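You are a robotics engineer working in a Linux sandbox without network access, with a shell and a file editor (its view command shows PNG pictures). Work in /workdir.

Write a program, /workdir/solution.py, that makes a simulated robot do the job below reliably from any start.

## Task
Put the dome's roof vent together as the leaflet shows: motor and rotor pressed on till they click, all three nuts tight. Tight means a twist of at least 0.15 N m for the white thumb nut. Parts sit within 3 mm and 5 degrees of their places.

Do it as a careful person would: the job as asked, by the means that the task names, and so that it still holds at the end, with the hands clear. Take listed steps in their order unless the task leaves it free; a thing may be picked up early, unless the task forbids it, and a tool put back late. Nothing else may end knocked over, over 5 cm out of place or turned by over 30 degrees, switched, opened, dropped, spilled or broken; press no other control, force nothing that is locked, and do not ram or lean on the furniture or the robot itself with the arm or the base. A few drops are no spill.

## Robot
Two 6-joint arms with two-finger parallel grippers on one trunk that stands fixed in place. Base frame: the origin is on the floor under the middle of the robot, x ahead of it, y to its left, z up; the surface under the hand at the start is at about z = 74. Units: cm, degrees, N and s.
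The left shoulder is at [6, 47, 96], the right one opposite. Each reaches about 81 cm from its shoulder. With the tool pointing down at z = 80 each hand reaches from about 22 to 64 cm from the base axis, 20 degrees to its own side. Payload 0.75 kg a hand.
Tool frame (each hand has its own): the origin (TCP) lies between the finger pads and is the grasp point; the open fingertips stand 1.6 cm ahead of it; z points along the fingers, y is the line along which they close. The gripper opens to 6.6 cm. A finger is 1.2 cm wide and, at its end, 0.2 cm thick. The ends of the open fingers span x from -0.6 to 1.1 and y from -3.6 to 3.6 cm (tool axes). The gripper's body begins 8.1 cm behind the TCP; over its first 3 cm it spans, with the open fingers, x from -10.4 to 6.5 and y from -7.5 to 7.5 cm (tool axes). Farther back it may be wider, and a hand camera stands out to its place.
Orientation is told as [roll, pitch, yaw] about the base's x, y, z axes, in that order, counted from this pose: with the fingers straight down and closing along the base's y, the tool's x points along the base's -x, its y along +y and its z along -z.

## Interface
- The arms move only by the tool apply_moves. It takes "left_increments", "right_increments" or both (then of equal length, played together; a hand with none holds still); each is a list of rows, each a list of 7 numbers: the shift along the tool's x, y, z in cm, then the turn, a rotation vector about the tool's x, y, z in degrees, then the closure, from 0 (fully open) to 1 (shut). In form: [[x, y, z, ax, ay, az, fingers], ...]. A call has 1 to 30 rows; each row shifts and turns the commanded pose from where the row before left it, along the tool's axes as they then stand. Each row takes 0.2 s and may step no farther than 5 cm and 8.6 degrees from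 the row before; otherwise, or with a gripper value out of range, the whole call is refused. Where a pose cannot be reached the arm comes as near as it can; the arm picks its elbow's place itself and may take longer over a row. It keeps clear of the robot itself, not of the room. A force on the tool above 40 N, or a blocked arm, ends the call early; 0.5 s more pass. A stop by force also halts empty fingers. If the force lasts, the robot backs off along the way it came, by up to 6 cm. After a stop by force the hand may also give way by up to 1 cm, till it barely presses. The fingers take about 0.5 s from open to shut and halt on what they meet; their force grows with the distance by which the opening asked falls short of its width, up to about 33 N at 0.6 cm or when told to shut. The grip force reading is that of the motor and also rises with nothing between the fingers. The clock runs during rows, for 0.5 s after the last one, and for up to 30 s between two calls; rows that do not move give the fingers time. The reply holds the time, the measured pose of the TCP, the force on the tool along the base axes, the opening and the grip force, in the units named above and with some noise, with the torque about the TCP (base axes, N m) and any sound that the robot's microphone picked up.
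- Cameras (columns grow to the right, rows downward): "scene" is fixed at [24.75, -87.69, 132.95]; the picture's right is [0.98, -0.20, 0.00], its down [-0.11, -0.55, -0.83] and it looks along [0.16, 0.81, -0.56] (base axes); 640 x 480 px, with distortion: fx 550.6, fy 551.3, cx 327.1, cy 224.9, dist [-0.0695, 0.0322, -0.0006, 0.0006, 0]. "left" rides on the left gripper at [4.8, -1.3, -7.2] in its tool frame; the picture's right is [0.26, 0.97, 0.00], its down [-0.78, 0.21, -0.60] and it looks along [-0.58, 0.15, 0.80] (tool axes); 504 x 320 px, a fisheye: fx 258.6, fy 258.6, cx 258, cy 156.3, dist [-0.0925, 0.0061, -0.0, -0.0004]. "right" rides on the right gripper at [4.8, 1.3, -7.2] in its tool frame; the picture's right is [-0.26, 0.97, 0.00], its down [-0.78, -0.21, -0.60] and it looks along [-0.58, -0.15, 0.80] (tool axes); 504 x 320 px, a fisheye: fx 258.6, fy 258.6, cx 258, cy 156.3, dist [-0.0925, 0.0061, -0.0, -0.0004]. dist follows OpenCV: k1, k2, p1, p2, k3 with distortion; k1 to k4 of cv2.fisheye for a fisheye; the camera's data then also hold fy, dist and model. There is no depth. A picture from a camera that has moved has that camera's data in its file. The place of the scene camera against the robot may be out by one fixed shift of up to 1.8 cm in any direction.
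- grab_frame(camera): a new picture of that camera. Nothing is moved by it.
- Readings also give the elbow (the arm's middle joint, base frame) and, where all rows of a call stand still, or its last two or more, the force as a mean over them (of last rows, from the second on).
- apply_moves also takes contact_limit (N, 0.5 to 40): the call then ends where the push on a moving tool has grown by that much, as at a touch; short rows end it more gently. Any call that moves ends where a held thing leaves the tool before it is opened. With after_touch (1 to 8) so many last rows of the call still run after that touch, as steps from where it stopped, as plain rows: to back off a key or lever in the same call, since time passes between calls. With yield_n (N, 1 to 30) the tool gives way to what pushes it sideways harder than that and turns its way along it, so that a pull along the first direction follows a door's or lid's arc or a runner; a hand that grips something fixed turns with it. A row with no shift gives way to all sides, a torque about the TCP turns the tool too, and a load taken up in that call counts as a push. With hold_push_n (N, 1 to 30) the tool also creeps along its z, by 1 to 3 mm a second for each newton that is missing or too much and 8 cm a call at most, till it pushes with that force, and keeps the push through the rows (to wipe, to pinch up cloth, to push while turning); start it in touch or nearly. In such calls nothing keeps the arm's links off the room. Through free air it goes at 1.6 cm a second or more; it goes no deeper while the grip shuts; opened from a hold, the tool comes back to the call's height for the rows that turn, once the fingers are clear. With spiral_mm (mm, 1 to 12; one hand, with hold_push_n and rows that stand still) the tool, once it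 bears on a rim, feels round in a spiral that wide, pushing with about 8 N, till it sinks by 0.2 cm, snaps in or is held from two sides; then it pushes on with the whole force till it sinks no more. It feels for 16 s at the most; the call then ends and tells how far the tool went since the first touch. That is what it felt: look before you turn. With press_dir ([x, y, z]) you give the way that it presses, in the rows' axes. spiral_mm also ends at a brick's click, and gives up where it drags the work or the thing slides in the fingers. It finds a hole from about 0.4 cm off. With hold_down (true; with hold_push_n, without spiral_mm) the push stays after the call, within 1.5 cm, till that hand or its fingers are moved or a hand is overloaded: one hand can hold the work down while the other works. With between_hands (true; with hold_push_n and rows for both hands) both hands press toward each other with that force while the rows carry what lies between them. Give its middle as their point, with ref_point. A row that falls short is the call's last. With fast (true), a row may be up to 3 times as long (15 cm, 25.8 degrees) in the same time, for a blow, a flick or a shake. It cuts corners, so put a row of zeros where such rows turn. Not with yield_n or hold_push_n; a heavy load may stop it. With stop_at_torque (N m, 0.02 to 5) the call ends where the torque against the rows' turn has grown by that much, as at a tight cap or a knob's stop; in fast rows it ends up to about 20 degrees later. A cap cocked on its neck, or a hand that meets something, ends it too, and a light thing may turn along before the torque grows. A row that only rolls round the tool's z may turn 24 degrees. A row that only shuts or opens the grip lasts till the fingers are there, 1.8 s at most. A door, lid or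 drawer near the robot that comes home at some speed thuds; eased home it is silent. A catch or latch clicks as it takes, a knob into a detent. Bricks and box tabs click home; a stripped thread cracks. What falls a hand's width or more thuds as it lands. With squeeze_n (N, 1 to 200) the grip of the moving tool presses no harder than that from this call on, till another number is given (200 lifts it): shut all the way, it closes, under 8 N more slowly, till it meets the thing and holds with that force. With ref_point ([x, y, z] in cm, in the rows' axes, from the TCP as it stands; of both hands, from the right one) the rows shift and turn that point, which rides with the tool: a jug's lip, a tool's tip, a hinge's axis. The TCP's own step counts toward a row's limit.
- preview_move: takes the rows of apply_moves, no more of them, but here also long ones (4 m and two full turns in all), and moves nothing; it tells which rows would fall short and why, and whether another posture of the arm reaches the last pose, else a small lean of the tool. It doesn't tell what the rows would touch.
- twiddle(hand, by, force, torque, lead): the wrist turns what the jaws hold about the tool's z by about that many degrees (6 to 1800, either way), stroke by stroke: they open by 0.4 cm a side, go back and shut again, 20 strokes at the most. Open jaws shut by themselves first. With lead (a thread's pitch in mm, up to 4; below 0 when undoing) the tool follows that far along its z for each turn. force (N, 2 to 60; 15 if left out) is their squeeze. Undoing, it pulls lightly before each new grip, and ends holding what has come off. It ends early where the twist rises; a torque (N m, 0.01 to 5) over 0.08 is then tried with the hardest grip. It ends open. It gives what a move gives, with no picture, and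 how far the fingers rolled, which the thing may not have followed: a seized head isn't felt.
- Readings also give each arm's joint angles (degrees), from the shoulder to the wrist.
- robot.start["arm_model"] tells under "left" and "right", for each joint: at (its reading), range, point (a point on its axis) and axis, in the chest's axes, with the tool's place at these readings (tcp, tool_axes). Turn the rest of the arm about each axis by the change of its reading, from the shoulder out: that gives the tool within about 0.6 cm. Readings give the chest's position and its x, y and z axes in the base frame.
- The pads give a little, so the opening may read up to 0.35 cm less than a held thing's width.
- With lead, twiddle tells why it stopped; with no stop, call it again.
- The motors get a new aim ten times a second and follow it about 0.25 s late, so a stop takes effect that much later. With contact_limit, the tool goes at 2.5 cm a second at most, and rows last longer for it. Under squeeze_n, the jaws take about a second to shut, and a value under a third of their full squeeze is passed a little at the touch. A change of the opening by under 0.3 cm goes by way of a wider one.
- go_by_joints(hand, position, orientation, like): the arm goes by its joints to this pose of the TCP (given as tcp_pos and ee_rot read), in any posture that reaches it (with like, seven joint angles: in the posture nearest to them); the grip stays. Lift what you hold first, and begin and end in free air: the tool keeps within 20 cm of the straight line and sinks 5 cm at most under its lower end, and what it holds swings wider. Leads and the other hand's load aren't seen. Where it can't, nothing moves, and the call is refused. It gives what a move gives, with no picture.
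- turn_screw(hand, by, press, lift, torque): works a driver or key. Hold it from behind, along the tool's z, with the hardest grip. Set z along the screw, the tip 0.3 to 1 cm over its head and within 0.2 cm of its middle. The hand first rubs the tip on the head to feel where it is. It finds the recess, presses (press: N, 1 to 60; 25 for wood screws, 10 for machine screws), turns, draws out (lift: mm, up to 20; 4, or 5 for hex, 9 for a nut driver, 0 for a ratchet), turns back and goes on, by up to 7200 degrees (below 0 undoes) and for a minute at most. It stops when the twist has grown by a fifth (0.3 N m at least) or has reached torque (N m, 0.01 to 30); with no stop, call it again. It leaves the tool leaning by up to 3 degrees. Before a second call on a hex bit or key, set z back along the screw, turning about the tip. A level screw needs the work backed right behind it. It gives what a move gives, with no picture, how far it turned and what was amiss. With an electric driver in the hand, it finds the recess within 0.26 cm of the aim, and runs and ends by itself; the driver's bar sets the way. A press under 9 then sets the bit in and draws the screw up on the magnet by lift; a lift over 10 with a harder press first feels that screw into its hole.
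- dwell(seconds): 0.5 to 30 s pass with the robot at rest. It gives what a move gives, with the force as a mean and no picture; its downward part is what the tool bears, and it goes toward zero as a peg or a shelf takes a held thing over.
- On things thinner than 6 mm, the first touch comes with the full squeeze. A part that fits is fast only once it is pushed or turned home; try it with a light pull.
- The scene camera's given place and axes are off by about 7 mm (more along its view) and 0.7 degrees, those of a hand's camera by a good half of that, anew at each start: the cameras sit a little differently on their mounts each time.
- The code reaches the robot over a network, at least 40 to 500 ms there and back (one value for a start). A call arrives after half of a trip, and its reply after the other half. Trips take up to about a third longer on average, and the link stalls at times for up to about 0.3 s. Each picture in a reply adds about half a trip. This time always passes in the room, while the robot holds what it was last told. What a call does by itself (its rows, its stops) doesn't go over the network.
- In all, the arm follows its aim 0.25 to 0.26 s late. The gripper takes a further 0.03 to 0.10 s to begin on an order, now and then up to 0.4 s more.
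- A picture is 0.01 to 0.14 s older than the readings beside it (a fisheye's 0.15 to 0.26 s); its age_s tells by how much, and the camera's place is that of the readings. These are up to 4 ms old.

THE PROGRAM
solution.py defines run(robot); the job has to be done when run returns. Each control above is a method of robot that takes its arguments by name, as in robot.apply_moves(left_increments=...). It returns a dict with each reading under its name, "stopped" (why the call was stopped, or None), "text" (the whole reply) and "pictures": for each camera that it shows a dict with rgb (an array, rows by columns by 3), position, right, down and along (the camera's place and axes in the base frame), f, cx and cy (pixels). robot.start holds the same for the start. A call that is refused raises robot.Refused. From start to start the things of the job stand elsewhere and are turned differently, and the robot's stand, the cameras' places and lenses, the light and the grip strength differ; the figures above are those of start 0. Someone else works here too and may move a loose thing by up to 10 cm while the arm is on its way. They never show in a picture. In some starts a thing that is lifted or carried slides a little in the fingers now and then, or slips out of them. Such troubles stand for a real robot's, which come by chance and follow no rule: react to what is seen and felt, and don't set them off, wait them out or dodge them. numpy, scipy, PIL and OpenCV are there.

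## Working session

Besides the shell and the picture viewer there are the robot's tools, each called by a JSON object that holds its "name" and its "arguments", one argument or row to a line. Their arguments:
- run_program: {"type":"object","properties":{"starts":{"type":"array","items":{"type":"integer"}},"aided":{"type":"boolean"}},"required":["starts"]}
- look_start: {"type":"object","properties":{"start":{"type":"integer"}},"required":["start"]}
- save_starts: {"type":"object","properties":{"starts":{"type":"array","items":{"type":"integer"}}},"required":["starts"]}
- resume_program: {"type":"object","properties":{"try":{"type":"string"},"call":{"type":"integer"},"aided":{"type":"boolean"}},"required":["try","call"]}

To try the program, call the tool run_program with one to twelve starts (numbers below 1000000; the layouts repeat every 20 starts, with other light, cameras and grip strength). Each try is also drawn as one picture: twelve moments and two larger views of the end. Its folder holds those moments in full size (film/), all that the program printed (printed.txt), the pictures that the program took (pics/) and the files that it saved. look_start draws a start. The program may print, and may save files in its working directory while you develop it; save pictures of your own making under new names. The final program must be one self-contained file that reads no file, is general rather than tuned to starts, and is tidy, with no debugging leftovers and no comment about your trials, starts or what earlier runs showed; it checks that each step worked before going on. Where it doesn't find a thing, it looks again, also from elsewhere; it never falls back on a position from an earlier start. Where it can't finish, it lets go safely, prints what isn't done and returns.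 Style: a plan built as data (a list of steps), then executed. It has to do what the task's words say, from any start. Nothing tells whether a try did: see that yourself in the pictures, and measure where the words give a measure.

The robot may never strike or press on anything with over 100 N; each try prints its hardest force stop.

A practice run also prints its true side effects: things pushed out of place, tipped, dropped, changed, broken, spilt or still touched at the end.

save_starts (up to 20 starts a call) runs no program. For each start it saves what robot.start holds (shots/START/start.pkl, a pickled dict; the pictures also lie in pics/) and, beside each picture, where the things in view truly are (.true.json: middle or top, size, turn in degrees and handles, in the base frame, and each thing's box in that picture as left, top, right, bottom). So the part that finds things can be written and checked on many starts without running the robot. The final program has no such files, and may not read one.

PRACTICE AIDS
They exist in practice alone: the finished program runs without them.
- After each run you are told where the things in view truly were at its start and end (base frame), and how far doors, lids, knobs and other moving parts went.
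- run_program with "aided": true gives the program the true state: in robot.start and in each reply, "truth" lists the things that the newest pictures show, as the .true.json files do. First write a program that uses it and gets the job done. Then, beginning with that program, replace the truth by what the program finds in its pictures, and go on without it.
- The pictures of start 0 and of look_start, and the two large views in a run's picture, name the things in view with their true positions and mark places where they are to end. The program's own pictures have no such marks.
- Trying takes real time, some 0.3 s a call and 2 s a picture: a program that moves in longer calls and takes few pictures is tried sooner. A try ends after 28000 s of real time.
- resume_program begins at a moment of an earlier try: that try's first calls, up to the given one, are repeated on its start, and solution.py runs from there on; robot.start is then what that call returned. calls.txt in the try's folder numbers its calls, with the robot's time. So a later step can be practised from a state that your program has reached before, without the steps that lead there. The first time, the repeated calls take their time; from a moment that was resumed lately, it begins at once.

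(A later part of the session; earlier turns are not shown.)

View /workdir/pics/sc0.png

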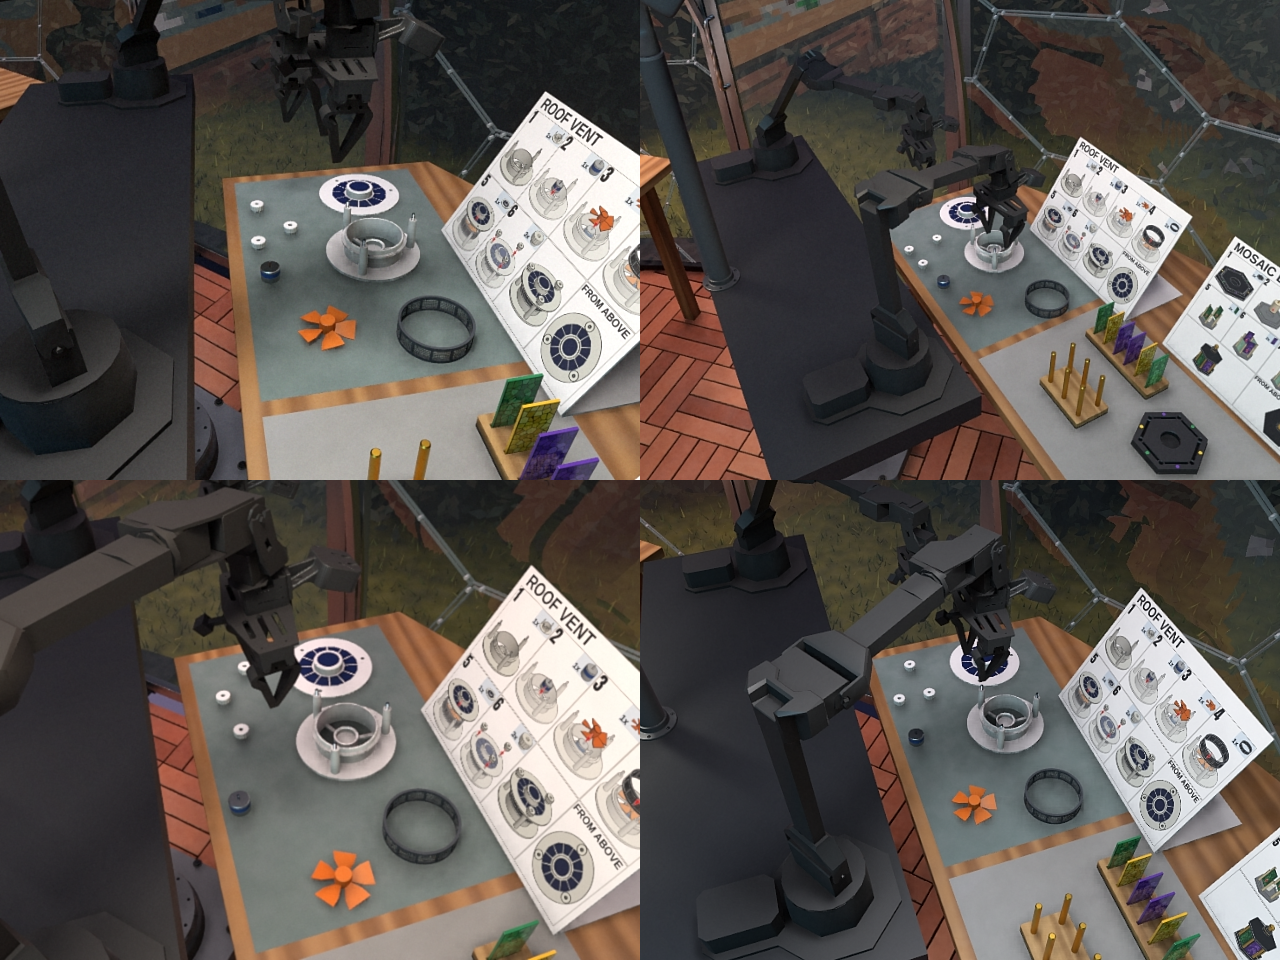

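View /workdir/pics/sc12.png

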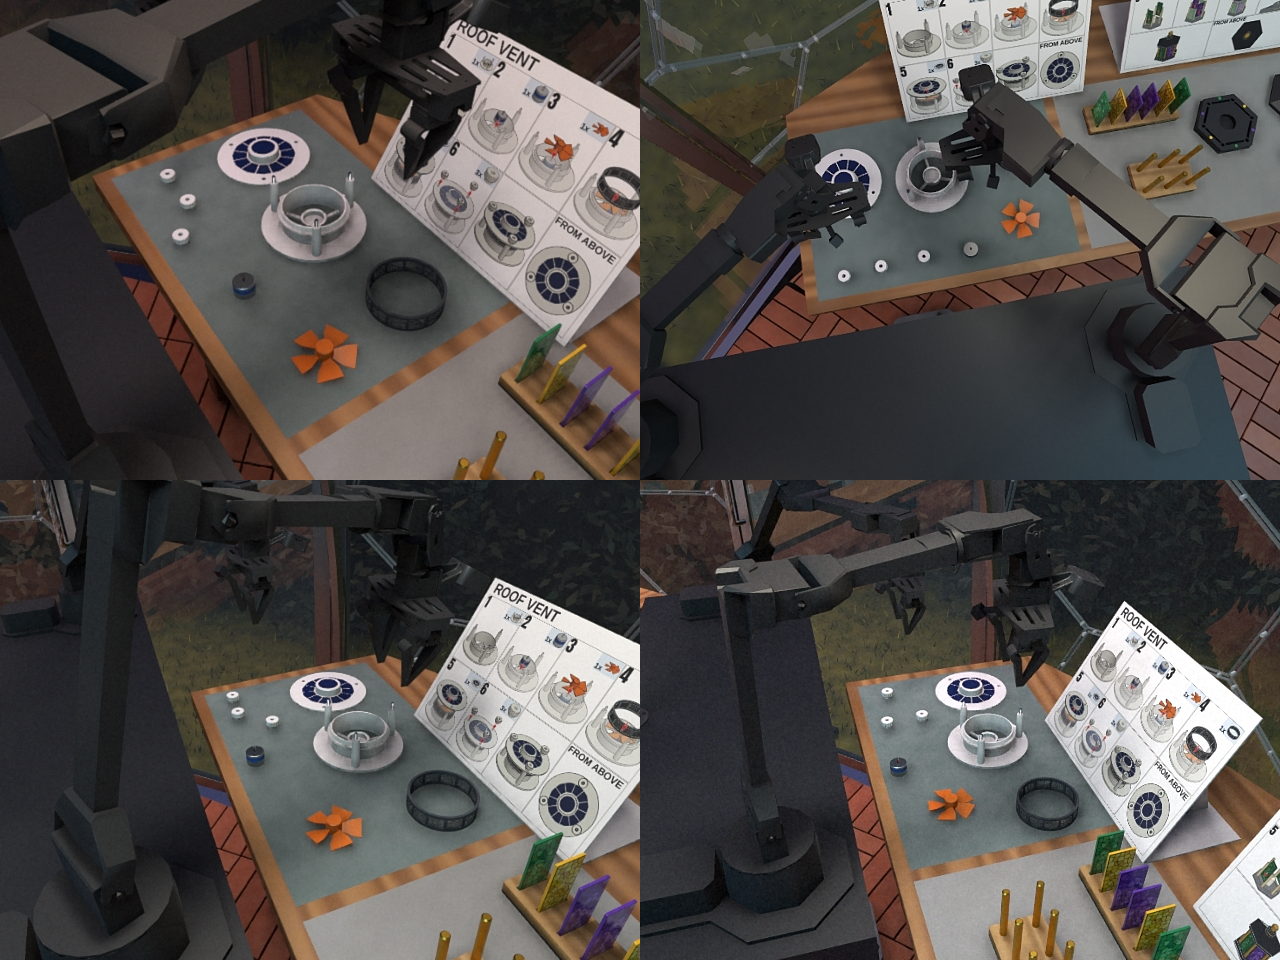

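```bash
mkdir -p /workdir/dev; cd /workdir; cat > dev/base0.py <<'E'
import numpy as np, pickle, time, os
from scipy.spatial.transform import Rotation as Rot
DOWN=np.diag([-1.,1.,-1.])
def ori(r=0,p=0,y=0): return Rot.from_euler('xyz',[r,p,y],degrees=True).as_matrix()@DOWN
LOG=[]
class Arm:
    def __init__(s,robot,name):
        s.robot,s.name=robot,name; s.last=robot.start
        s.p,s.R=s.read(); s.g=0.
    def read(s,r=None):
        r=r or s.last
        return np.array(r[s.name+'_tcp_pos'],float),ori(*r[s.name+'_ee_rot'])
    def rows(s,p,R,step=3.,astep=7.):
        p=np.array(p,float)
        rv=Rot.from_matrix(s.R.T@R).as_rotvec(degrees=True)
        n=int(max(1,np.ceil(np.linalg.norm(p-s.p)/step),np.ceil(np.linalg.norm(rv)/astep)))
        out=[];Rc=s.R
        for i in range(n):
            out.append([*map(float,Rc.T@(p-s.p)/n),*map(float,rv/n),s.g]); Rc=Rc@Rot.from_rotvec(rv/n,degrees=True).as_matrix()
        return out
    def send(s,rows,**k):
        for i in range(0,len(rows),30):
            s.last=s.robot.apply_moves(**{s.name+'_increments':rows[i:i+30]},**k)
        return s.last
    def go(s,p,R=None,step=3.,wait=0,**k):
        R=s.R if R is None else R
        t=time.time()
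        r=s.send(s.rows(p,R,step)+[[0]*6+[s.g]]*wait,**k); s.p,s.R=np.array(p,float),R
        s.show('go %.1fs'%(time.time()-t)); return r
    def grip(s,g,**k):
        s.g=float(g); r=s.send([[0]*6+[s.g]],**k); s.show('grip'); return r
    def show(s,tag):
        r=s.last;p,R=s.read();n=s.name
        print(tag,n,'t',r['t'],'cmd',s.p.round(2),'err',(p-s.p).round(2),Rot.from_matrix(R@s.R.T).as_rotvec(degrees=True).round(1),'F',r[n+'_ft_force'],'T',r[n+'_torque'],'w',r[n+'_width'],r[n+'_gripper_force'],'q',r[n+'_joint angles'],r['stopped'],list(r.get('pictures',{})))
def snap(robot,cam,tag=''):
    r=robot.grab_frame(camera=cam); r=dict(r); r['tag']=tag; LOG.append(r); return r
def save(): pickle.dump(LOG,open('log.pkl','wb'))
E
cat dev/base0.py > solution.py; cat >> solution.py <<'E'
def run(robot):
    print(os.getcwd(), [a for a in dir(robot) if not a.startswith('_')])
    R=Arm(robot,'right');L=Arm(robot,'left')
    L.go([35,22,100],ori())
    print(L.last['text'])
    for y in (-19,-30,-41):
        R.go([54,y,97],ori(0,-25,0)); r=snap(robot,'right','leaf')
    print(r['text'],r.keys())
    R.go([48,-14,95],ori(0,20,0)); snap(robot,'right','housing')
    R.go([48,-14,87],ori(0,0,0)); snap(robot,'right','housing')
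    R.go([43,-14,85],ori(0,0,0)); snap(robot,'right','housing')
    R.go([40,-14,85],ori(0,-20,0)); snap(robot,'right','housing')
    R.go([28,-17.8,83],ori(0,0,0)); snap(robot,'right','motor')
    R.go([29,-17.8,80.5],ori(0,0,0)); snap(robot,'right','motor')
    R.go([29,-17.8,84],ori(0,0,0))
    R.go([34,-31,81],ori(0,0,0)); snap(robot,'right','rotor')
    R.go([46,-35,82],ori(0,0,0)); snap(robot,'right','screen')
    R.go([40,-35,100],ori(0,0,0))
    L.go([47,6,86],ori());snap(robot,'left','hood')
    L.go([48,6,80],ori());snap(robot,'left','hood')
    L.go([29,3,82],ori());snap(robot,'left','nut')
    L.go([29,3,78.5],ori());snap(robot,'left','nut')
    L.go([29,3,84],ori());L.grip(1);snap(robot,'left','shut');snap(robot,'scene','shut')
    L.grip(0.6);snap(robot,'left','half')
    save()
E
```

```text
(no output)
```

{"name": "run_program", "arguments": {
  "starts": [0],
  "aided": true
}}

```text
start 0: the program ran to its end; ended at 43 s after 39 calls; force stops 0; side effects: none; picture: runs/003_start0/film.png
truly, at the start (base frame, cm): vent housing middle [48.2, -14.2, 77.8], turned -90.0 degrees; insect screen middle [51.8, -35.2, 75.4], turned -86.0 degrees; solar hood middle [50.7, 5.8, 75.0], turned -90.0 degrees; fan motor middle [29.8, -17.8, 75.7], turned -105.0 degrees; fan rotor middle [36.7, -31.1, 75.0], turned -90.0 degrees; white thumb nut middle [29.5, 3.2, 74.8], turned -123.0 degrees; white thumb nut middle [28.7, -9.0, 74.8], turned -67.0 degrees; white thumb nut middle [34.9, -5.3, 74.8], turned -82.0 degrees; brass post middle [35.7, -59.2, 79.8], turned -90.0 degrees; brass post middle [40.7, -59.2, 79.8], turned -90.0 degrees; green mosaic pane middle [54.7, -52.9, 79.4], turned 0.0 degrees; yellow mosaic pane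 middle [54.7, -56.5, 79.4], turned 0.0 degrees; vent leaflet middle [72.0, -31.2, 87.3], turned -90.0 degrees; brass post middle [35.7, -64.2, 79.8], turned -90.0 degrees; brass post middle [40.7, -64.2, 79.8], turned -90.0 degrees; purple mosaic pane middle [54.7, -60.1, 79.4], turned 0.0 degrees
truly, at the end (base frame, cm): vent housing middle [48.2, -14.2, 77.8], turned -90.0 degrees; insect screen middle [51.8, -35.2, 75.4], turned -86.0 degrees; solar hood middle [50.7, 5.8, 75.0], turned -90.0 degrees; fan motor middle [29.8, -17.8, 75.7], turned -105.0 degrees; fan rotor middle [36.7, -31.1, 75.0], turned -90.0 degrees; white thumb nut middle [29.5, 3.2, 74.8], turned -123.0 degrees; white thumb nut middle [28.7, -9.0, 74.8], turned -67.0 degrees; white thumb nut middle [34.9, -5.3, 74.8], turned -82.0 degrees; green mosaic pane middle [54.7, -52.9, 79.4], turned 0.0 degrees; brass post middle [40.7, -59.2, 79.8], turned -90.0 degrees; brass post middle [35.7, -59.2, 79.8], turned -90.0 degrees; yellow mosaic pane middle [54.7, -56.5, 79.4], turned 0.0 degrees; brass post middle [40.7, -64.2, 79.8], turned -90.0 degrees; brass post middle [35.7, -64.2, 79.8], turned -90.0 degrees; purple mosaic pane middle [54.7, -60.1, 79.4], turned 0.0 degrees; vent leaflet middle [72.0, -31.2, 87.3], turned -90.0 degrees
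6, 6.4, -2.2] T [-0.1, 0.09, -0.08] w 6.6 0.1 q [48.9, 25.1, 0.0, 103.2, -26.2, 41.1, 67.2] None []
go 1.1s right t 19.7 cmd [ 28.  -17.8  83. ] err [ 0.93 -1.92 -1.36] [-0.8 -2.9 -0. ] F [4.1, 5.1, -3.1] T [0.03, -0.07, 0.02] w 6.6 0.1 q [51.4, 16.6, 0.0, 119.1, -3.9, 43.2, 54.3] None []
go 0.6s right t 21.2 cmd [ 29.  -17.8  80.5] err [ 0.52 -1.9  -0.48] [-0.2 -3.  -0. ] F [-3.9, -4.7, 2.2] T [-0.13, 0.12, -0.07] w 6.6 0.0 q [50.5, 19.2, 0.0, 119.2, -3.7, 40.0, 53.3] None []
go 0.7s right t 22.7 cmd [ 29.  -17.8  84. ] err [ 0.44 -2.09 -1.72] [-1.3 -2.1  0.1] F [-1.1, -1.6, -4.3] T [0.15, -0.13, 0.03] w 6.6 0.2 q [50.5, 16.3, 0.0, 117.7, -3.4, 45.7, 52.7] None []
go 1.6s right t 24.5 cmd [ 34. -31.  81.] err [ 0.73 -1.2  -0.89] [-0.2 -2.2  0.2] F [5.3, 3.2, -1.7] T [-0.13, 0.17, 0.02] w 6.6 0.0 q [28.1, 14.1, 0.0, 127.6, -2.1, 36.4, 29.5] None []
go 1.1s right t 26.7 cmd [ 46. -35.  82.] err [ 0.7  -1.45  0.15] [ 0.3 -2.9  0.1] F [-7.0, -2.3, 0.8] T [0.01, -0.15, 0.01] w 6.6 0.0 q [14.8, 24.2, 0.0, 104.7, -0.6, 48.3, 15.0] None []
go 1.4s right t 29.4 cmd [ 40. -35. 100.] err [ 0.21 -1.71 -1.36] [-0.1 -1.4 -0. ] F [-1.4, 0.0, -5.5] T [0.0, -0.16, -0.01] w 6.6 0.1 q [17.1, 0.5, 0.0, 103.7, -0.5, 74.6, 17.1] None []
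go 2.0s left t 31.9 cmd [47.  6. 86.] err [-0.07  0.39  0.36] [-0.2  0.1  0.1] F [-11.3, 10.3, -0.5] T [-0.09, -0.11, 0.0] w 6.6 0.0 q [44.7, 53.8, 0.0, 41.1, 0.2, 85.0, 44.7] None []
go 0.9s left t 33.7 cmd [48.  6. 80.] err [-0.16  0.05  0.48] [-0.1  0.2  0. ] F [-11.0, 10.5, 1.5] T [0.18, 0.14, 0.04] w 6.6 0.1 q [44.3, 60.4, 0.0, 39.5, 0.3, 80.2, 44.2] None []
go 1.3s left t 36.3 cmd [29.  3. 82.] err [ 0.06  0.4  -0.94] [1.1 0.6 0.1] F [5.1, -10.3, -1.6] T [0.17, 0.1, -0.01] w 6.6 0.0 q [62.1, 39.0, 0.0, 79.9, 0.0, 62.3, 62.2] None []
go 0.8s left t 37.9 cmd [29.   3.  78.5] err [ 0.26 -0.18  1.09] [-1.  -0.5  0.2] F [1.8, -2.4, 1.8] T [0.15, 0.12, 0.02] w 6.6 0.0 q [62.2, 40.2, 0.0, 81.0, 0.0, 57.8, 62.4] None []
go 0.7s left t 39.5 cmd [29.  3. 84.] err [-0.17  0.56 -1.41] [1.4 0.7 0.2] F [-0.7, 2.3, -3.8] T [-0.2, -0.05, 0.02] w 6.6 0.1 q [62.3, 37.3, 0.0, 79.8, 0.0, 64.5, 62.4] None []
grip left t 40.9 cmd [29.  3. 84.] err [-0.16  0.49 -1.24] [1.3 0.6 0.1] F [1.3, -2.2, -3.5] T [-0.03, -0.01, -0.02] w 0.0 26.0 q [62.3, 37.3, 0.0, 79.6, 0.0, 64.6, 62.4] None []
grip left t 42.9 cmd [29.  3. 84.] err [-0.13  0.47 -1.12] [1.4 0.5 0.2] F [-1.7, 2.5, -4.2] T [-0.23, -0.07, 0.0] w 2.61 0.1 q [62.4, 37.2, 0.0, 79.4, -0.2, 64.9, 62.6] None []
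```

```bash
cd /workdir; ls runs/003_start0 runs/003_start0/*/; head -70 runs/003_start0/printed.txt | cut -c1-330; head -8 runs/003_start0/calls.txt | cut -c1-300
```

```text
runs/003_start0:
calls.txt
film
film.png
log.pkl
pics
printed.txt
solution.py

runs/003_start0/film/:
00_0s.png
01_6s.png
02_6s.png
03_12s.png
04_18s.png
05_23s.png
06_23s.png
07_29s.png
08_36s.png
09_42s.png
10_42s.png
11_43s.png

runs/003_start0/pics/:
000_left.json
000_left.png
000_right.json
000_right.png
000_scene.json
000_scene.png
003_right.json
003_right.png
006_right.json
006_right.png
008_right.json
008_right.png
011_right.json
011_right.png
013_right.json
013_right.png
015_right.json
015_right.png
018_right.json
018_right.png
020_right.json
020_right.png
022_right.json
022_right.png
026_right.json
026_right.png
028_right.json
028_right.png
032_left.json
032_left.png
034_left.json
034_left.png
037_left.json
037_left.png
039_left.json
039_left.png
042_left.json
042_left.png
043_scene.json
043_scene.png
045_left.json
045_left.png
/workdir/runs/003_start0 ['Refused', 'start']
go 1.2s left t 2.1 cmd [ 35.  22. 100.] err [ 0.08 -0.2  -0.49] [ 0.2  0.7 -0. ] F [6.5, -5.2, 2.7] T [0.13, 0.2, 0.04] w 6.6 0.1 q [40.8, 6.4, 0.0, 94.5, 0.3, 79.8, 40.6] None []
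t: 2.1
left_tcp_pos: [35.08, 21.8, 99.51]
left_ee_rot: [0.2, 0.7, 0.0]
left_ft_force: [6.5, -5.2, 2.7]
left_torque: [0.13, 0.2, 0.04]
left_width: 6.6
left_gripper_force: 0.1
left_joint angles: [40.8, 6.4, 0.0, 94.5, 0.3, 79.8, 40.6]
left_elbow: [12.99, 40.91, 125.08]
right_tcp_pos: [37.25, -31.17, 104.65]
right_ee_rot: [-0.5, 0.5, 0.1]
right_ft_force: [1.1, -0.8, 0.9]
right_torque: [0.01, 0.11, 0.01]
right_width: 6.6
right_gripper_force: 0.1
right_joint angles: [27.0, -1.2, 0.0, 94.0, -0.2, 87.9, 26.8]
right_elbow: [10.81, -44.58, 126.12]
left joints allow a turn about the tool's z of: [210.0, -130.0]
chest position: [-0.01, 0.02, 96.0]
chest axes: [[1.0, 0.0, 0.0], [0.0, 1.0, 0.0], [0.0, 0.0, 1.0]]
go 1.4s right t 4.5 cmd [ 54. -19.  97.] err [-0.4  -0.42  0.18] [-0.2  0.7 -0.2] F [-7.3, -4.1, -1.5] T [-0.09, 0.17, -0.06] w 6.6 0.1 q [35.1, 26.1, 0.0, 73.5, -15.9, 61.3, 40.5] None []
go 1.1s right t 6.5 cmd [ 54. -30.  97.] err [ 0.11  0.46 -1.08] [-0.5  1.4 -0.1] F [9.2, 3.9, 0.7] T [-0.11, 0.14, -0.05] w 6.6 0.1 q [23.8, 18.2, 0.0, 88.0, -12.3, 52.8, 29.4] None []
go 1.0s right t 8.5 cmd [ 54. -41.  97.] err [ 0.25  0.41 -1.13] [ 0.   1.6 -0.1] F [9.8, 1.8, 0.4] T [-0.06, 0.21, -0.05] w 6.6 0.0 q [9.0, 12.8, 0.0, 96.1, -4.8, 48.0, 11.6] None []
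taken dict_keys(['stopped', 'text', 'taken', 'truth', 'pictures', 'tag'])
go 1.9s right t 12.0 cmd [ 48. -14.  95.] err [ 0.76 -1.75  0.38] [ 0.2 -3.3  0. ] F [-5.6, -2.5, -0.8] T [0.07, -0.16, -0.06] w 6.6 0.1 q [32.8, 59.1, 0.0, 14.9, 10.5, 119.6, 36.8] None []
go 1.2s right t 14.1 cmd [ 48. -14.  87.] err [ 0.52 -2.06 -1.52] [-1.2 -0.8  0.2] F [9.3, 6.3, -1.5] T [-0.04, 0.12, 0.03] w 6.6 0.1 q [36.6, 40.8, 0.0, 67.4, -1.5, 71.9, 36.8] None []
go 0.8s right t 15.6 cmd [ 43. -14.  85.] err [ 0.74 -1.93 -1.63] [-1.2 -1.3  0.2] F [8.1, 6.9, -1.9] T [-0.06, 0.14, -0.02] w 6.6 0.1 q [40.2, 35.2, 0.0, 82.1, -2.0, 62.5, 40.9] None []
go 0.8s right t 17.5 cmd [ 40. -14.  85.] err [ 0.77 -2.01 -1.47] [-1.1 -1.6 -0.2] F [5.6, 6.4, -2.2] T [-0.1, 0.09, -0.08] w 6.6 0.1 q [48.9, 25.1, 0.0, 103.2, -26.2, 41.1, 67.2] None []
go 1.1s right t 19.7 cmd [ 28.  -17.8  83. ] err [ 0.93 -1.92 -1.36] [-0.8 -2.9 -0. ] F [4.1, 5.1, -3.1] T [0.03, -0.07, 0.02] w 6.6 0.1 q [51.4, 16.6, 0.0, 119.1, -3.9, 43.2, 54.3] None []
go 0.6s right t 21.2 cmd [ 29.  -17.8  80.5] err [ 0.52 -1.9  -0.48] [-0.2 -3.  -0. ] F [-3.9, -4.7, 2.2] T [-0.13, 0.12, -0.07] w 6.6 0.0 q [50.5, 19.2, 0.0, 119.2, -3.7, 40.0, 53.3] None []
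go 0.7s right t 22.7 cmd [ 29.  -17.8  84. ] err [ 0.44 -2.09 -1.72] [-1.3 -2.1  0.1] F [-1.1, -1.6, -4.3] T [0.15, -0.13, 0.03] w 6.6 0.2 q [50.5, 16.3, 0.0, 117.7, -3.4, 45.7, 52.7] None []
go 1.6s right t 24.5 cmd [ 34. -31.  81.] err [ 0.73 -1.2  -0.89] [-0.2 -2.2  0.2] F [5.3, 3.2, -1.7] T [-0.13, 0.17, 0.02] w 6.6 0.0 q [28.1, 14.1, 0.0, 127.6, -2.1, 36.4, 29.5] None []
go 1.1s right t 26.7 cmd [ 46. -35.  82.] err [ 0.7  -1.45  0.15] [ 0.3 -2.9  0.1] F [-7.0, -2.3, 0.8] T [0.01, -0.15, 0.01] w 6.6 0.0 q [14.8, 24.2, 0.0, 104.7, -0.6, 48.3, 15.0] None []
go 1.4s right t 29.4 cmd [ 40. -35. 100.] err [ 0.21 -1.71 -1.36] [-0.1 -1.4 -0. ] F [-1.4, 0.0, -5.5] T [0.0, -0.16, -0.01] w 6.6 0.1 q [17.1, 0.5, 0.0, 103.7, -0.5, 74.6, 17.1] None []
go 2.0s left t 31.9 cmd [47.  6. 86.] err [-0.07  0.39  0.36] [-0.2  0.1  0.1] F [-11.3, 10.3, -0.5] T [-0.09, -0.11, 0.0] w 6.6 0.0 q [44.7, 53.8, 0.0, 41.1, 0.2, 85.0, 44.7] None []
go 0.9s left t 33.7 cmd [48.  6. 80.] err [-0.16  0.05  0.48] [-0.1  0.2  0. ] F [-11.0, 10.5, 1.5] T [0.18, 0.14, 0.04] w 6.6 0.1 q [44.3, 60.4, 0.0, 39.5, 0.3, 80.2, 44.2] None []
go 1.3s left t 36.3 cmd [29.  3. 82.] err [ 0.06  0.4  -0.94] [1.1 0.6 0.1] F [5.1, -10.3, -1.6] T [0.17, 0.1, -0.01] w 6.6 0.0 q [62.1, 39.0, 0.0, 79.9, 0.0, 62.3, 62.2] None []
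go 0.8s left t 37.9 cmd [29.   3.  78.5] err [ 0.26 -0.18  1.09] [-1.  -0.5  0.2] F [1.8, -2.4, 1.8] T [0.15, 0.12, 0.02] w 6.6 0.0 q [62.2, 40.2, 0.0, 81.0, 0.0, 57.8, 62.4] None []
go 0.7s left t 39.5 cmd [29.  3. 84.] err [-0.17  0.56 -1.41] [1.4 0.7 0.2] F [-0.7, 2.3, -3.8] T [-0.2, -0.05, 0.02] w 6.6 0.1 q [62.3, 37.3, 0.0, 79.8, 0.0, 64.5, 62.4] None []
grip left t 40.9 cmd [29.  3. 84.] err [-0.16  0.49 -1.24] [1.3 0.6 0.1] F [1.3, -2.2, -3.5] T [-0.03, -0.01, -0.02] w 0.0 26.0 q [62.3, 37.3, 0.0, 79.6, 0.0, 64.6, 62.4] None []
grip left t 42.9 cmd [29.  3. 84.] err [-0.13  0.47 -1.12] [1.4 0.5 0.2] F [-1.7, 2.5, -4.2] T [-0.23, -0.07, 0.0] w 2.61 0.1 q [62.4, 37.2, 0.0, 79.4, -0.2, 64.9, 62.6] None []
1 2.1 s apply_moves
2 4.5 s apply_moves
3 4.7 s grab_frame
4 6.5 s apply_moves
5 6.7 s grab_frame
6 8.5 s apply_moves
7 8.7 s grab_frame
8 12.0 s apply_moves
```

```bash
cd /workdir; cat > dev/mont.py <<'E'
import sys,cv2,numpy as np
def mont(ims,out,cols=2,s=1.5):
    ims=[cv2.resize(i,None,fx=s,fy=s,interpolation=cv2.INTER_CUBIC if s>1 else cv2.INTER_AREA) for i in ims]
    H=max(i.shape[0] for i in ims);W=max(i.shape[1] for i in ims)
    rows=-(-len(ims)//cols);M=np.zeros((rows*H,cols*W,3),np.uint8)
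    for k,i in enumerate(ims): M[k//cols*H:k//cols*H+i.shape[0],k%cols*W:k%cols*W+i.shape[1]]=i
    cv2.imwrite(out,M)
if __name__=='__main__':
    out,cols,s=sys.argv[1],int(sys.argv[2]),float(sys.argv[3])
    mont([cv2.imread(f) for f in sys.argv[4:]],out,cols,s)
E
cd runs/003_start0/pics; python3 -c "
import sys;sys.path.insert(0,'/workdir/dev')
from mont import *
mont([cv2.imread(f)[::-1,::-1][:,60:440] for f in ['003_right.png','006_right.png','008_right.png','000_right.png']],'/workdir/pics/a.png',2,2)
"; python3 /workdir/dev/mont.py /workdir/pics/b.png 2 1.7 011_right.png 013_right.png 015_right.png 018_right.png
```

```text
(no output)
```

View /workdir/pics/a.png

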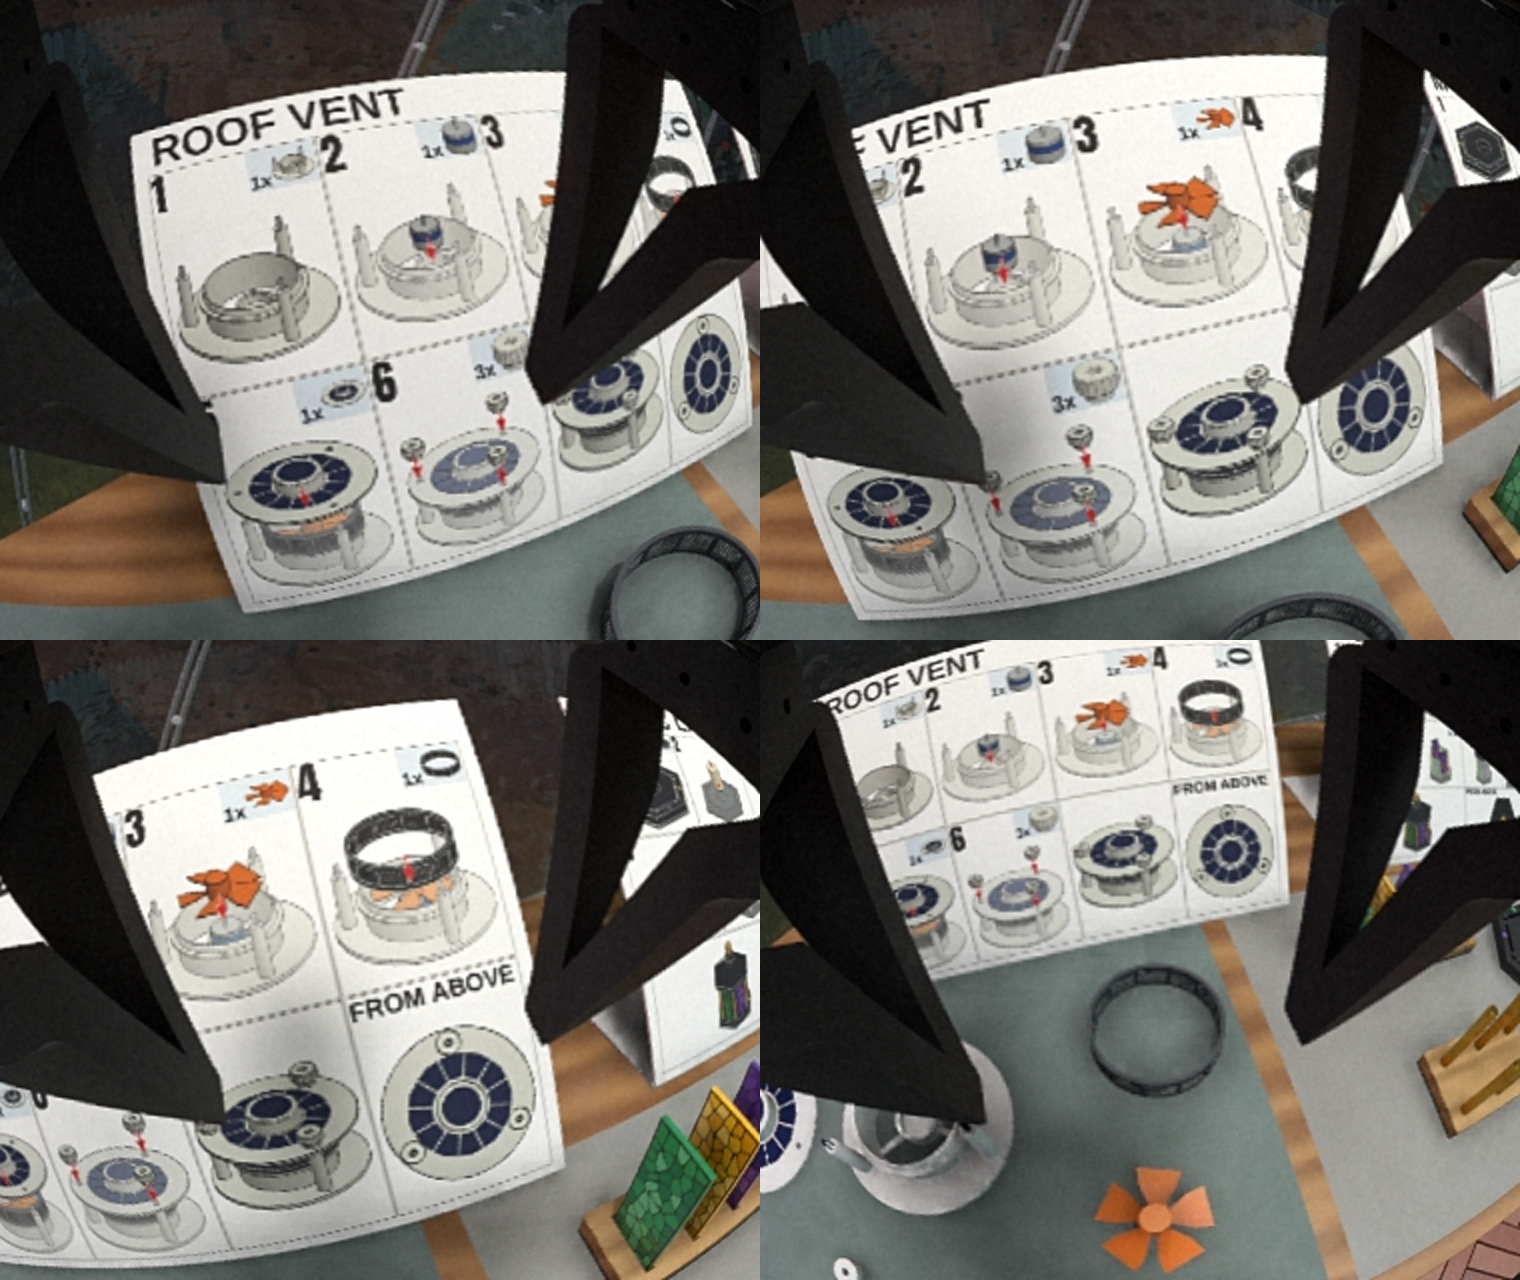

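View /workdir/pics/b.png

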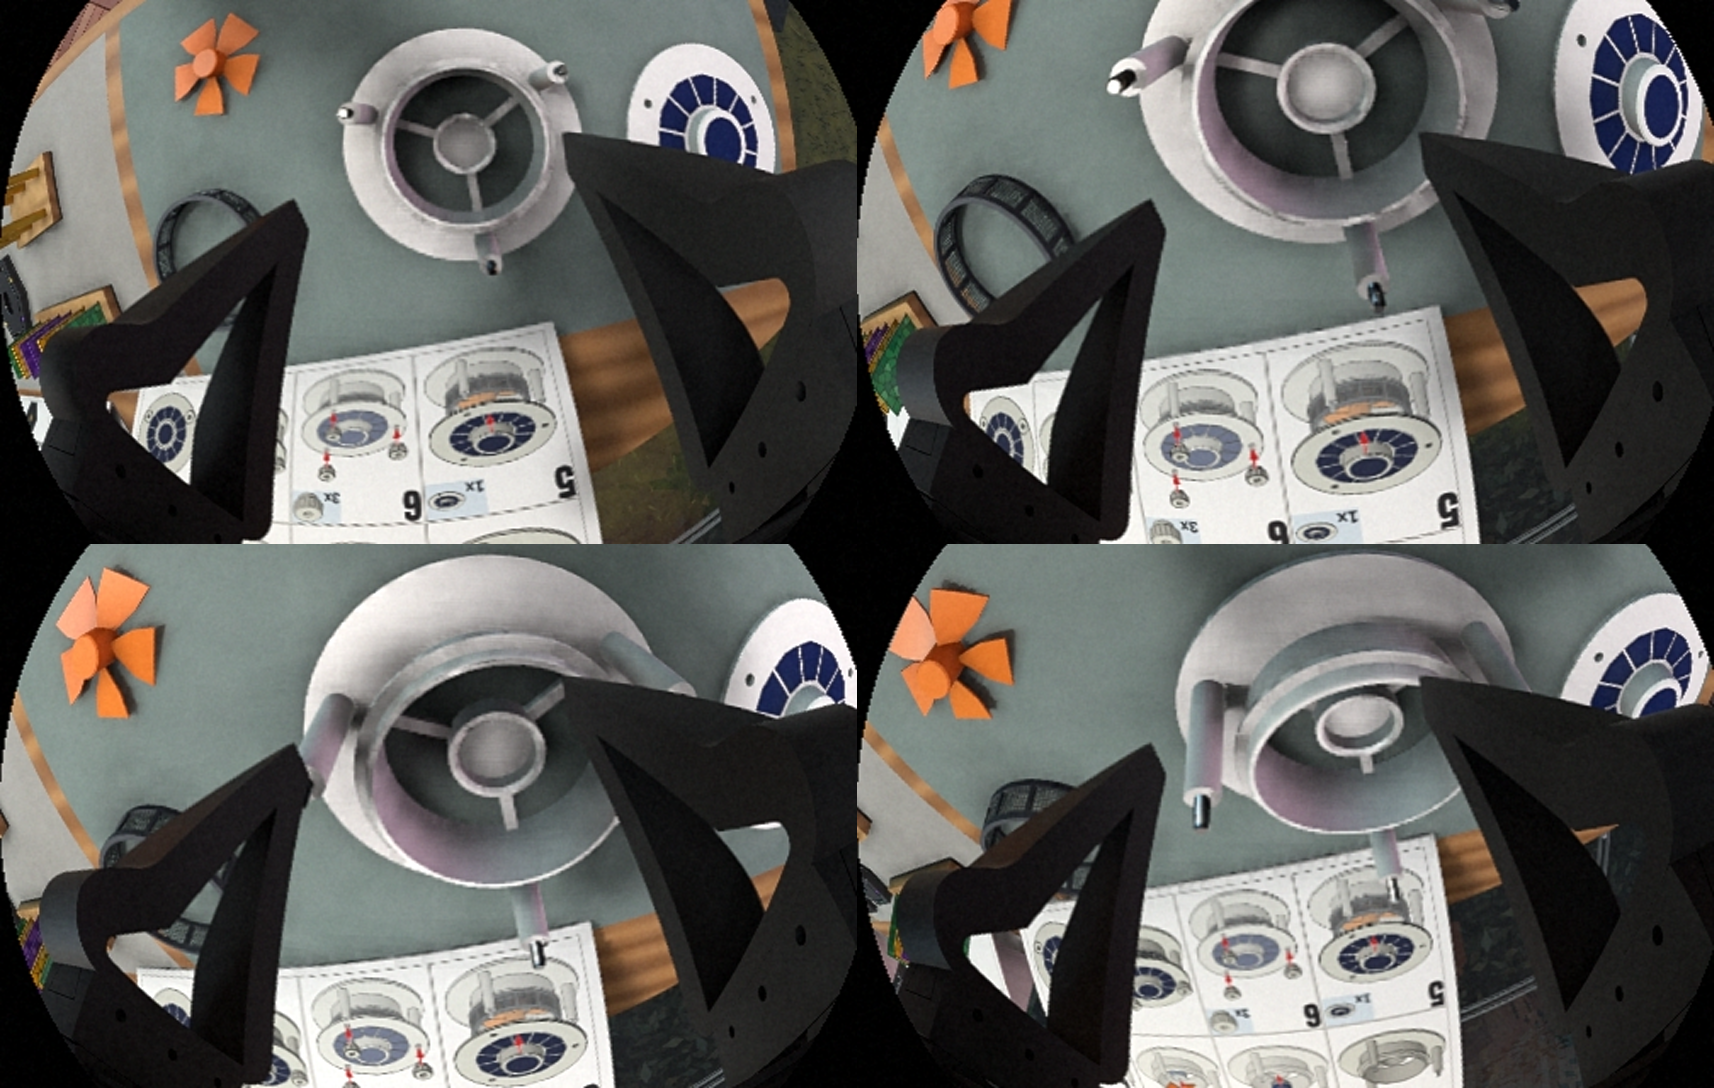

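```bash
cd /workdir/runs/003_start0/pics; python3 /workdir/dev/mont.py /workdir/pics/b.png 3 1.15 020_right.png 022_right.png 026_right.png 028_right.png 032_left.png 034_left.png 039_left.png 042_left.png 045_left.png
```

```text
(no output)
```

View /workdir/pics/b.png

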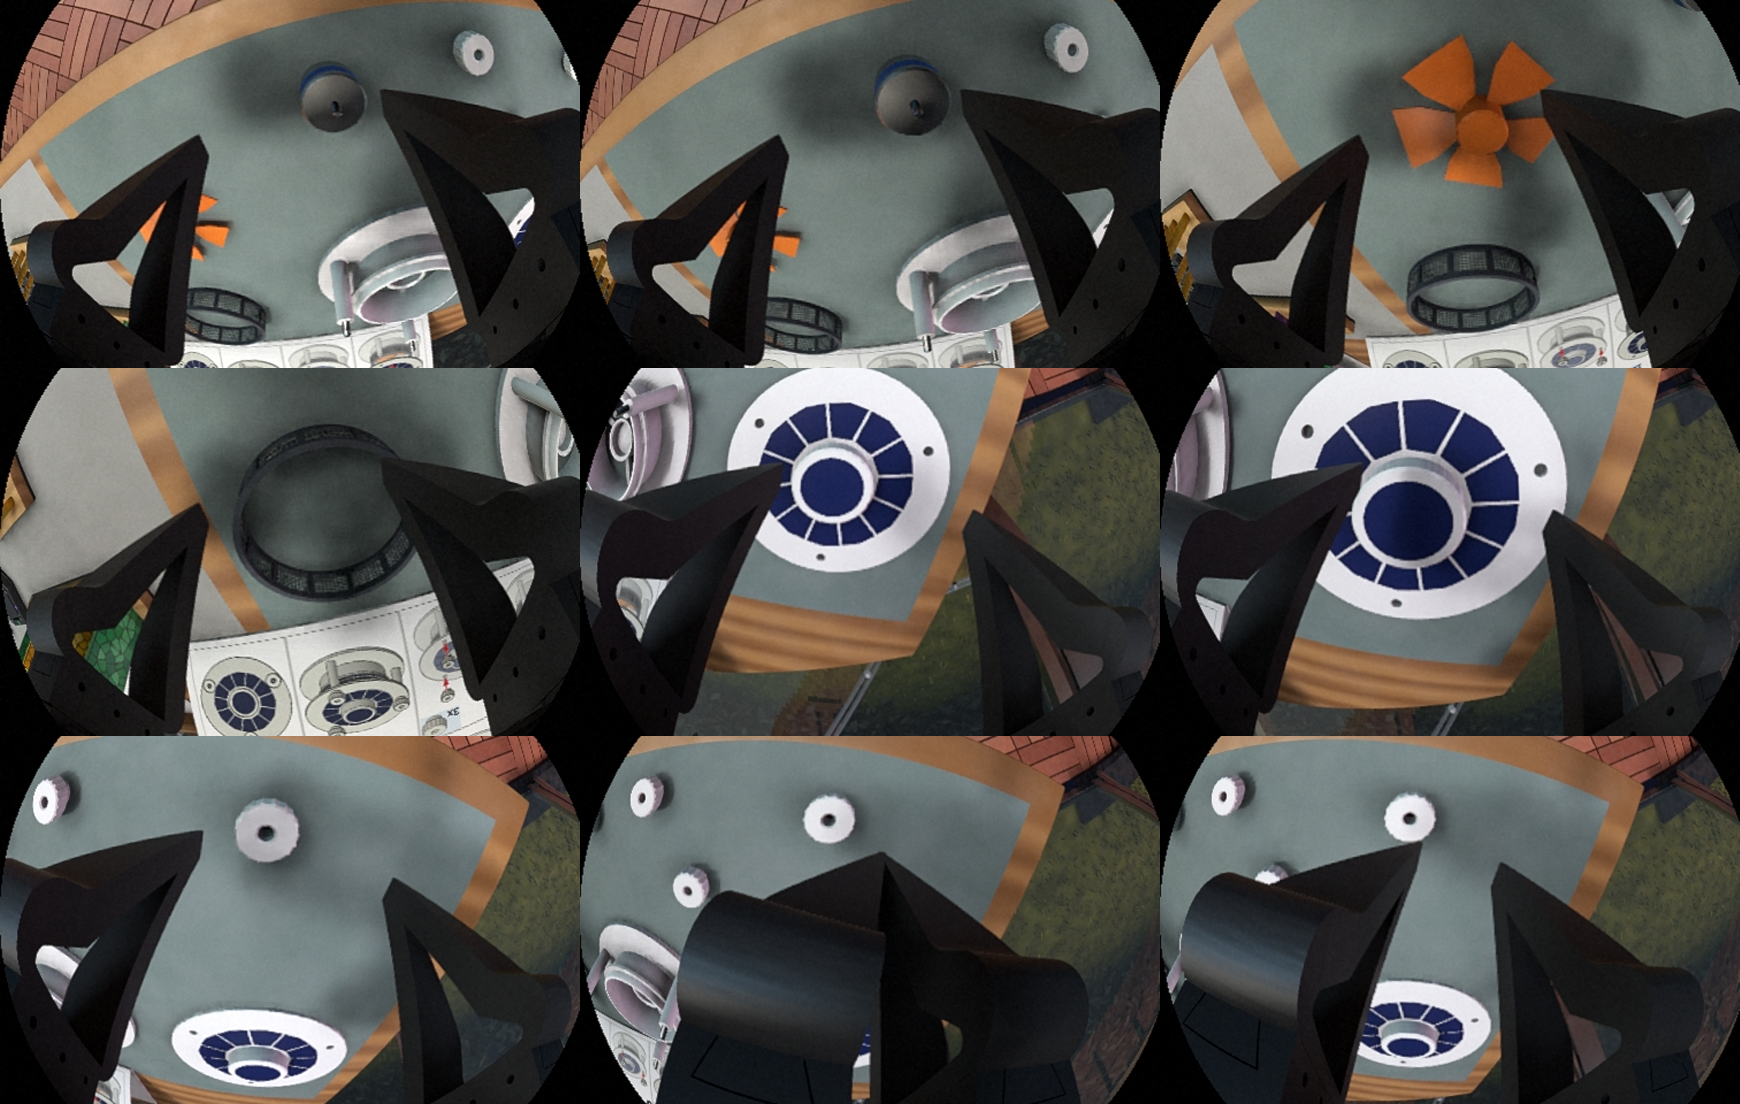

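```bash
cd /workdir; python3 dev/mont.py pics/b.png 4 0.8 $(for i in 1 2 3 4 5 6 7 8 9 10 11 12 13 14 15 16 17 18 19 0; do echo shots/$i/pics/000_right.png; done); cat shots/*/pics/000_right.json | tr '}' '\n' | sed 's/.*"f"/f/' | cut -c1-100| sort | uniq -c
```

```text
     20 f: 258.6, "cx": 258.0, "cy": 156.3, "fy": 258.6, "dist": [-0.0925, 0.0061, -0.0, -0.0004], "model": 
```

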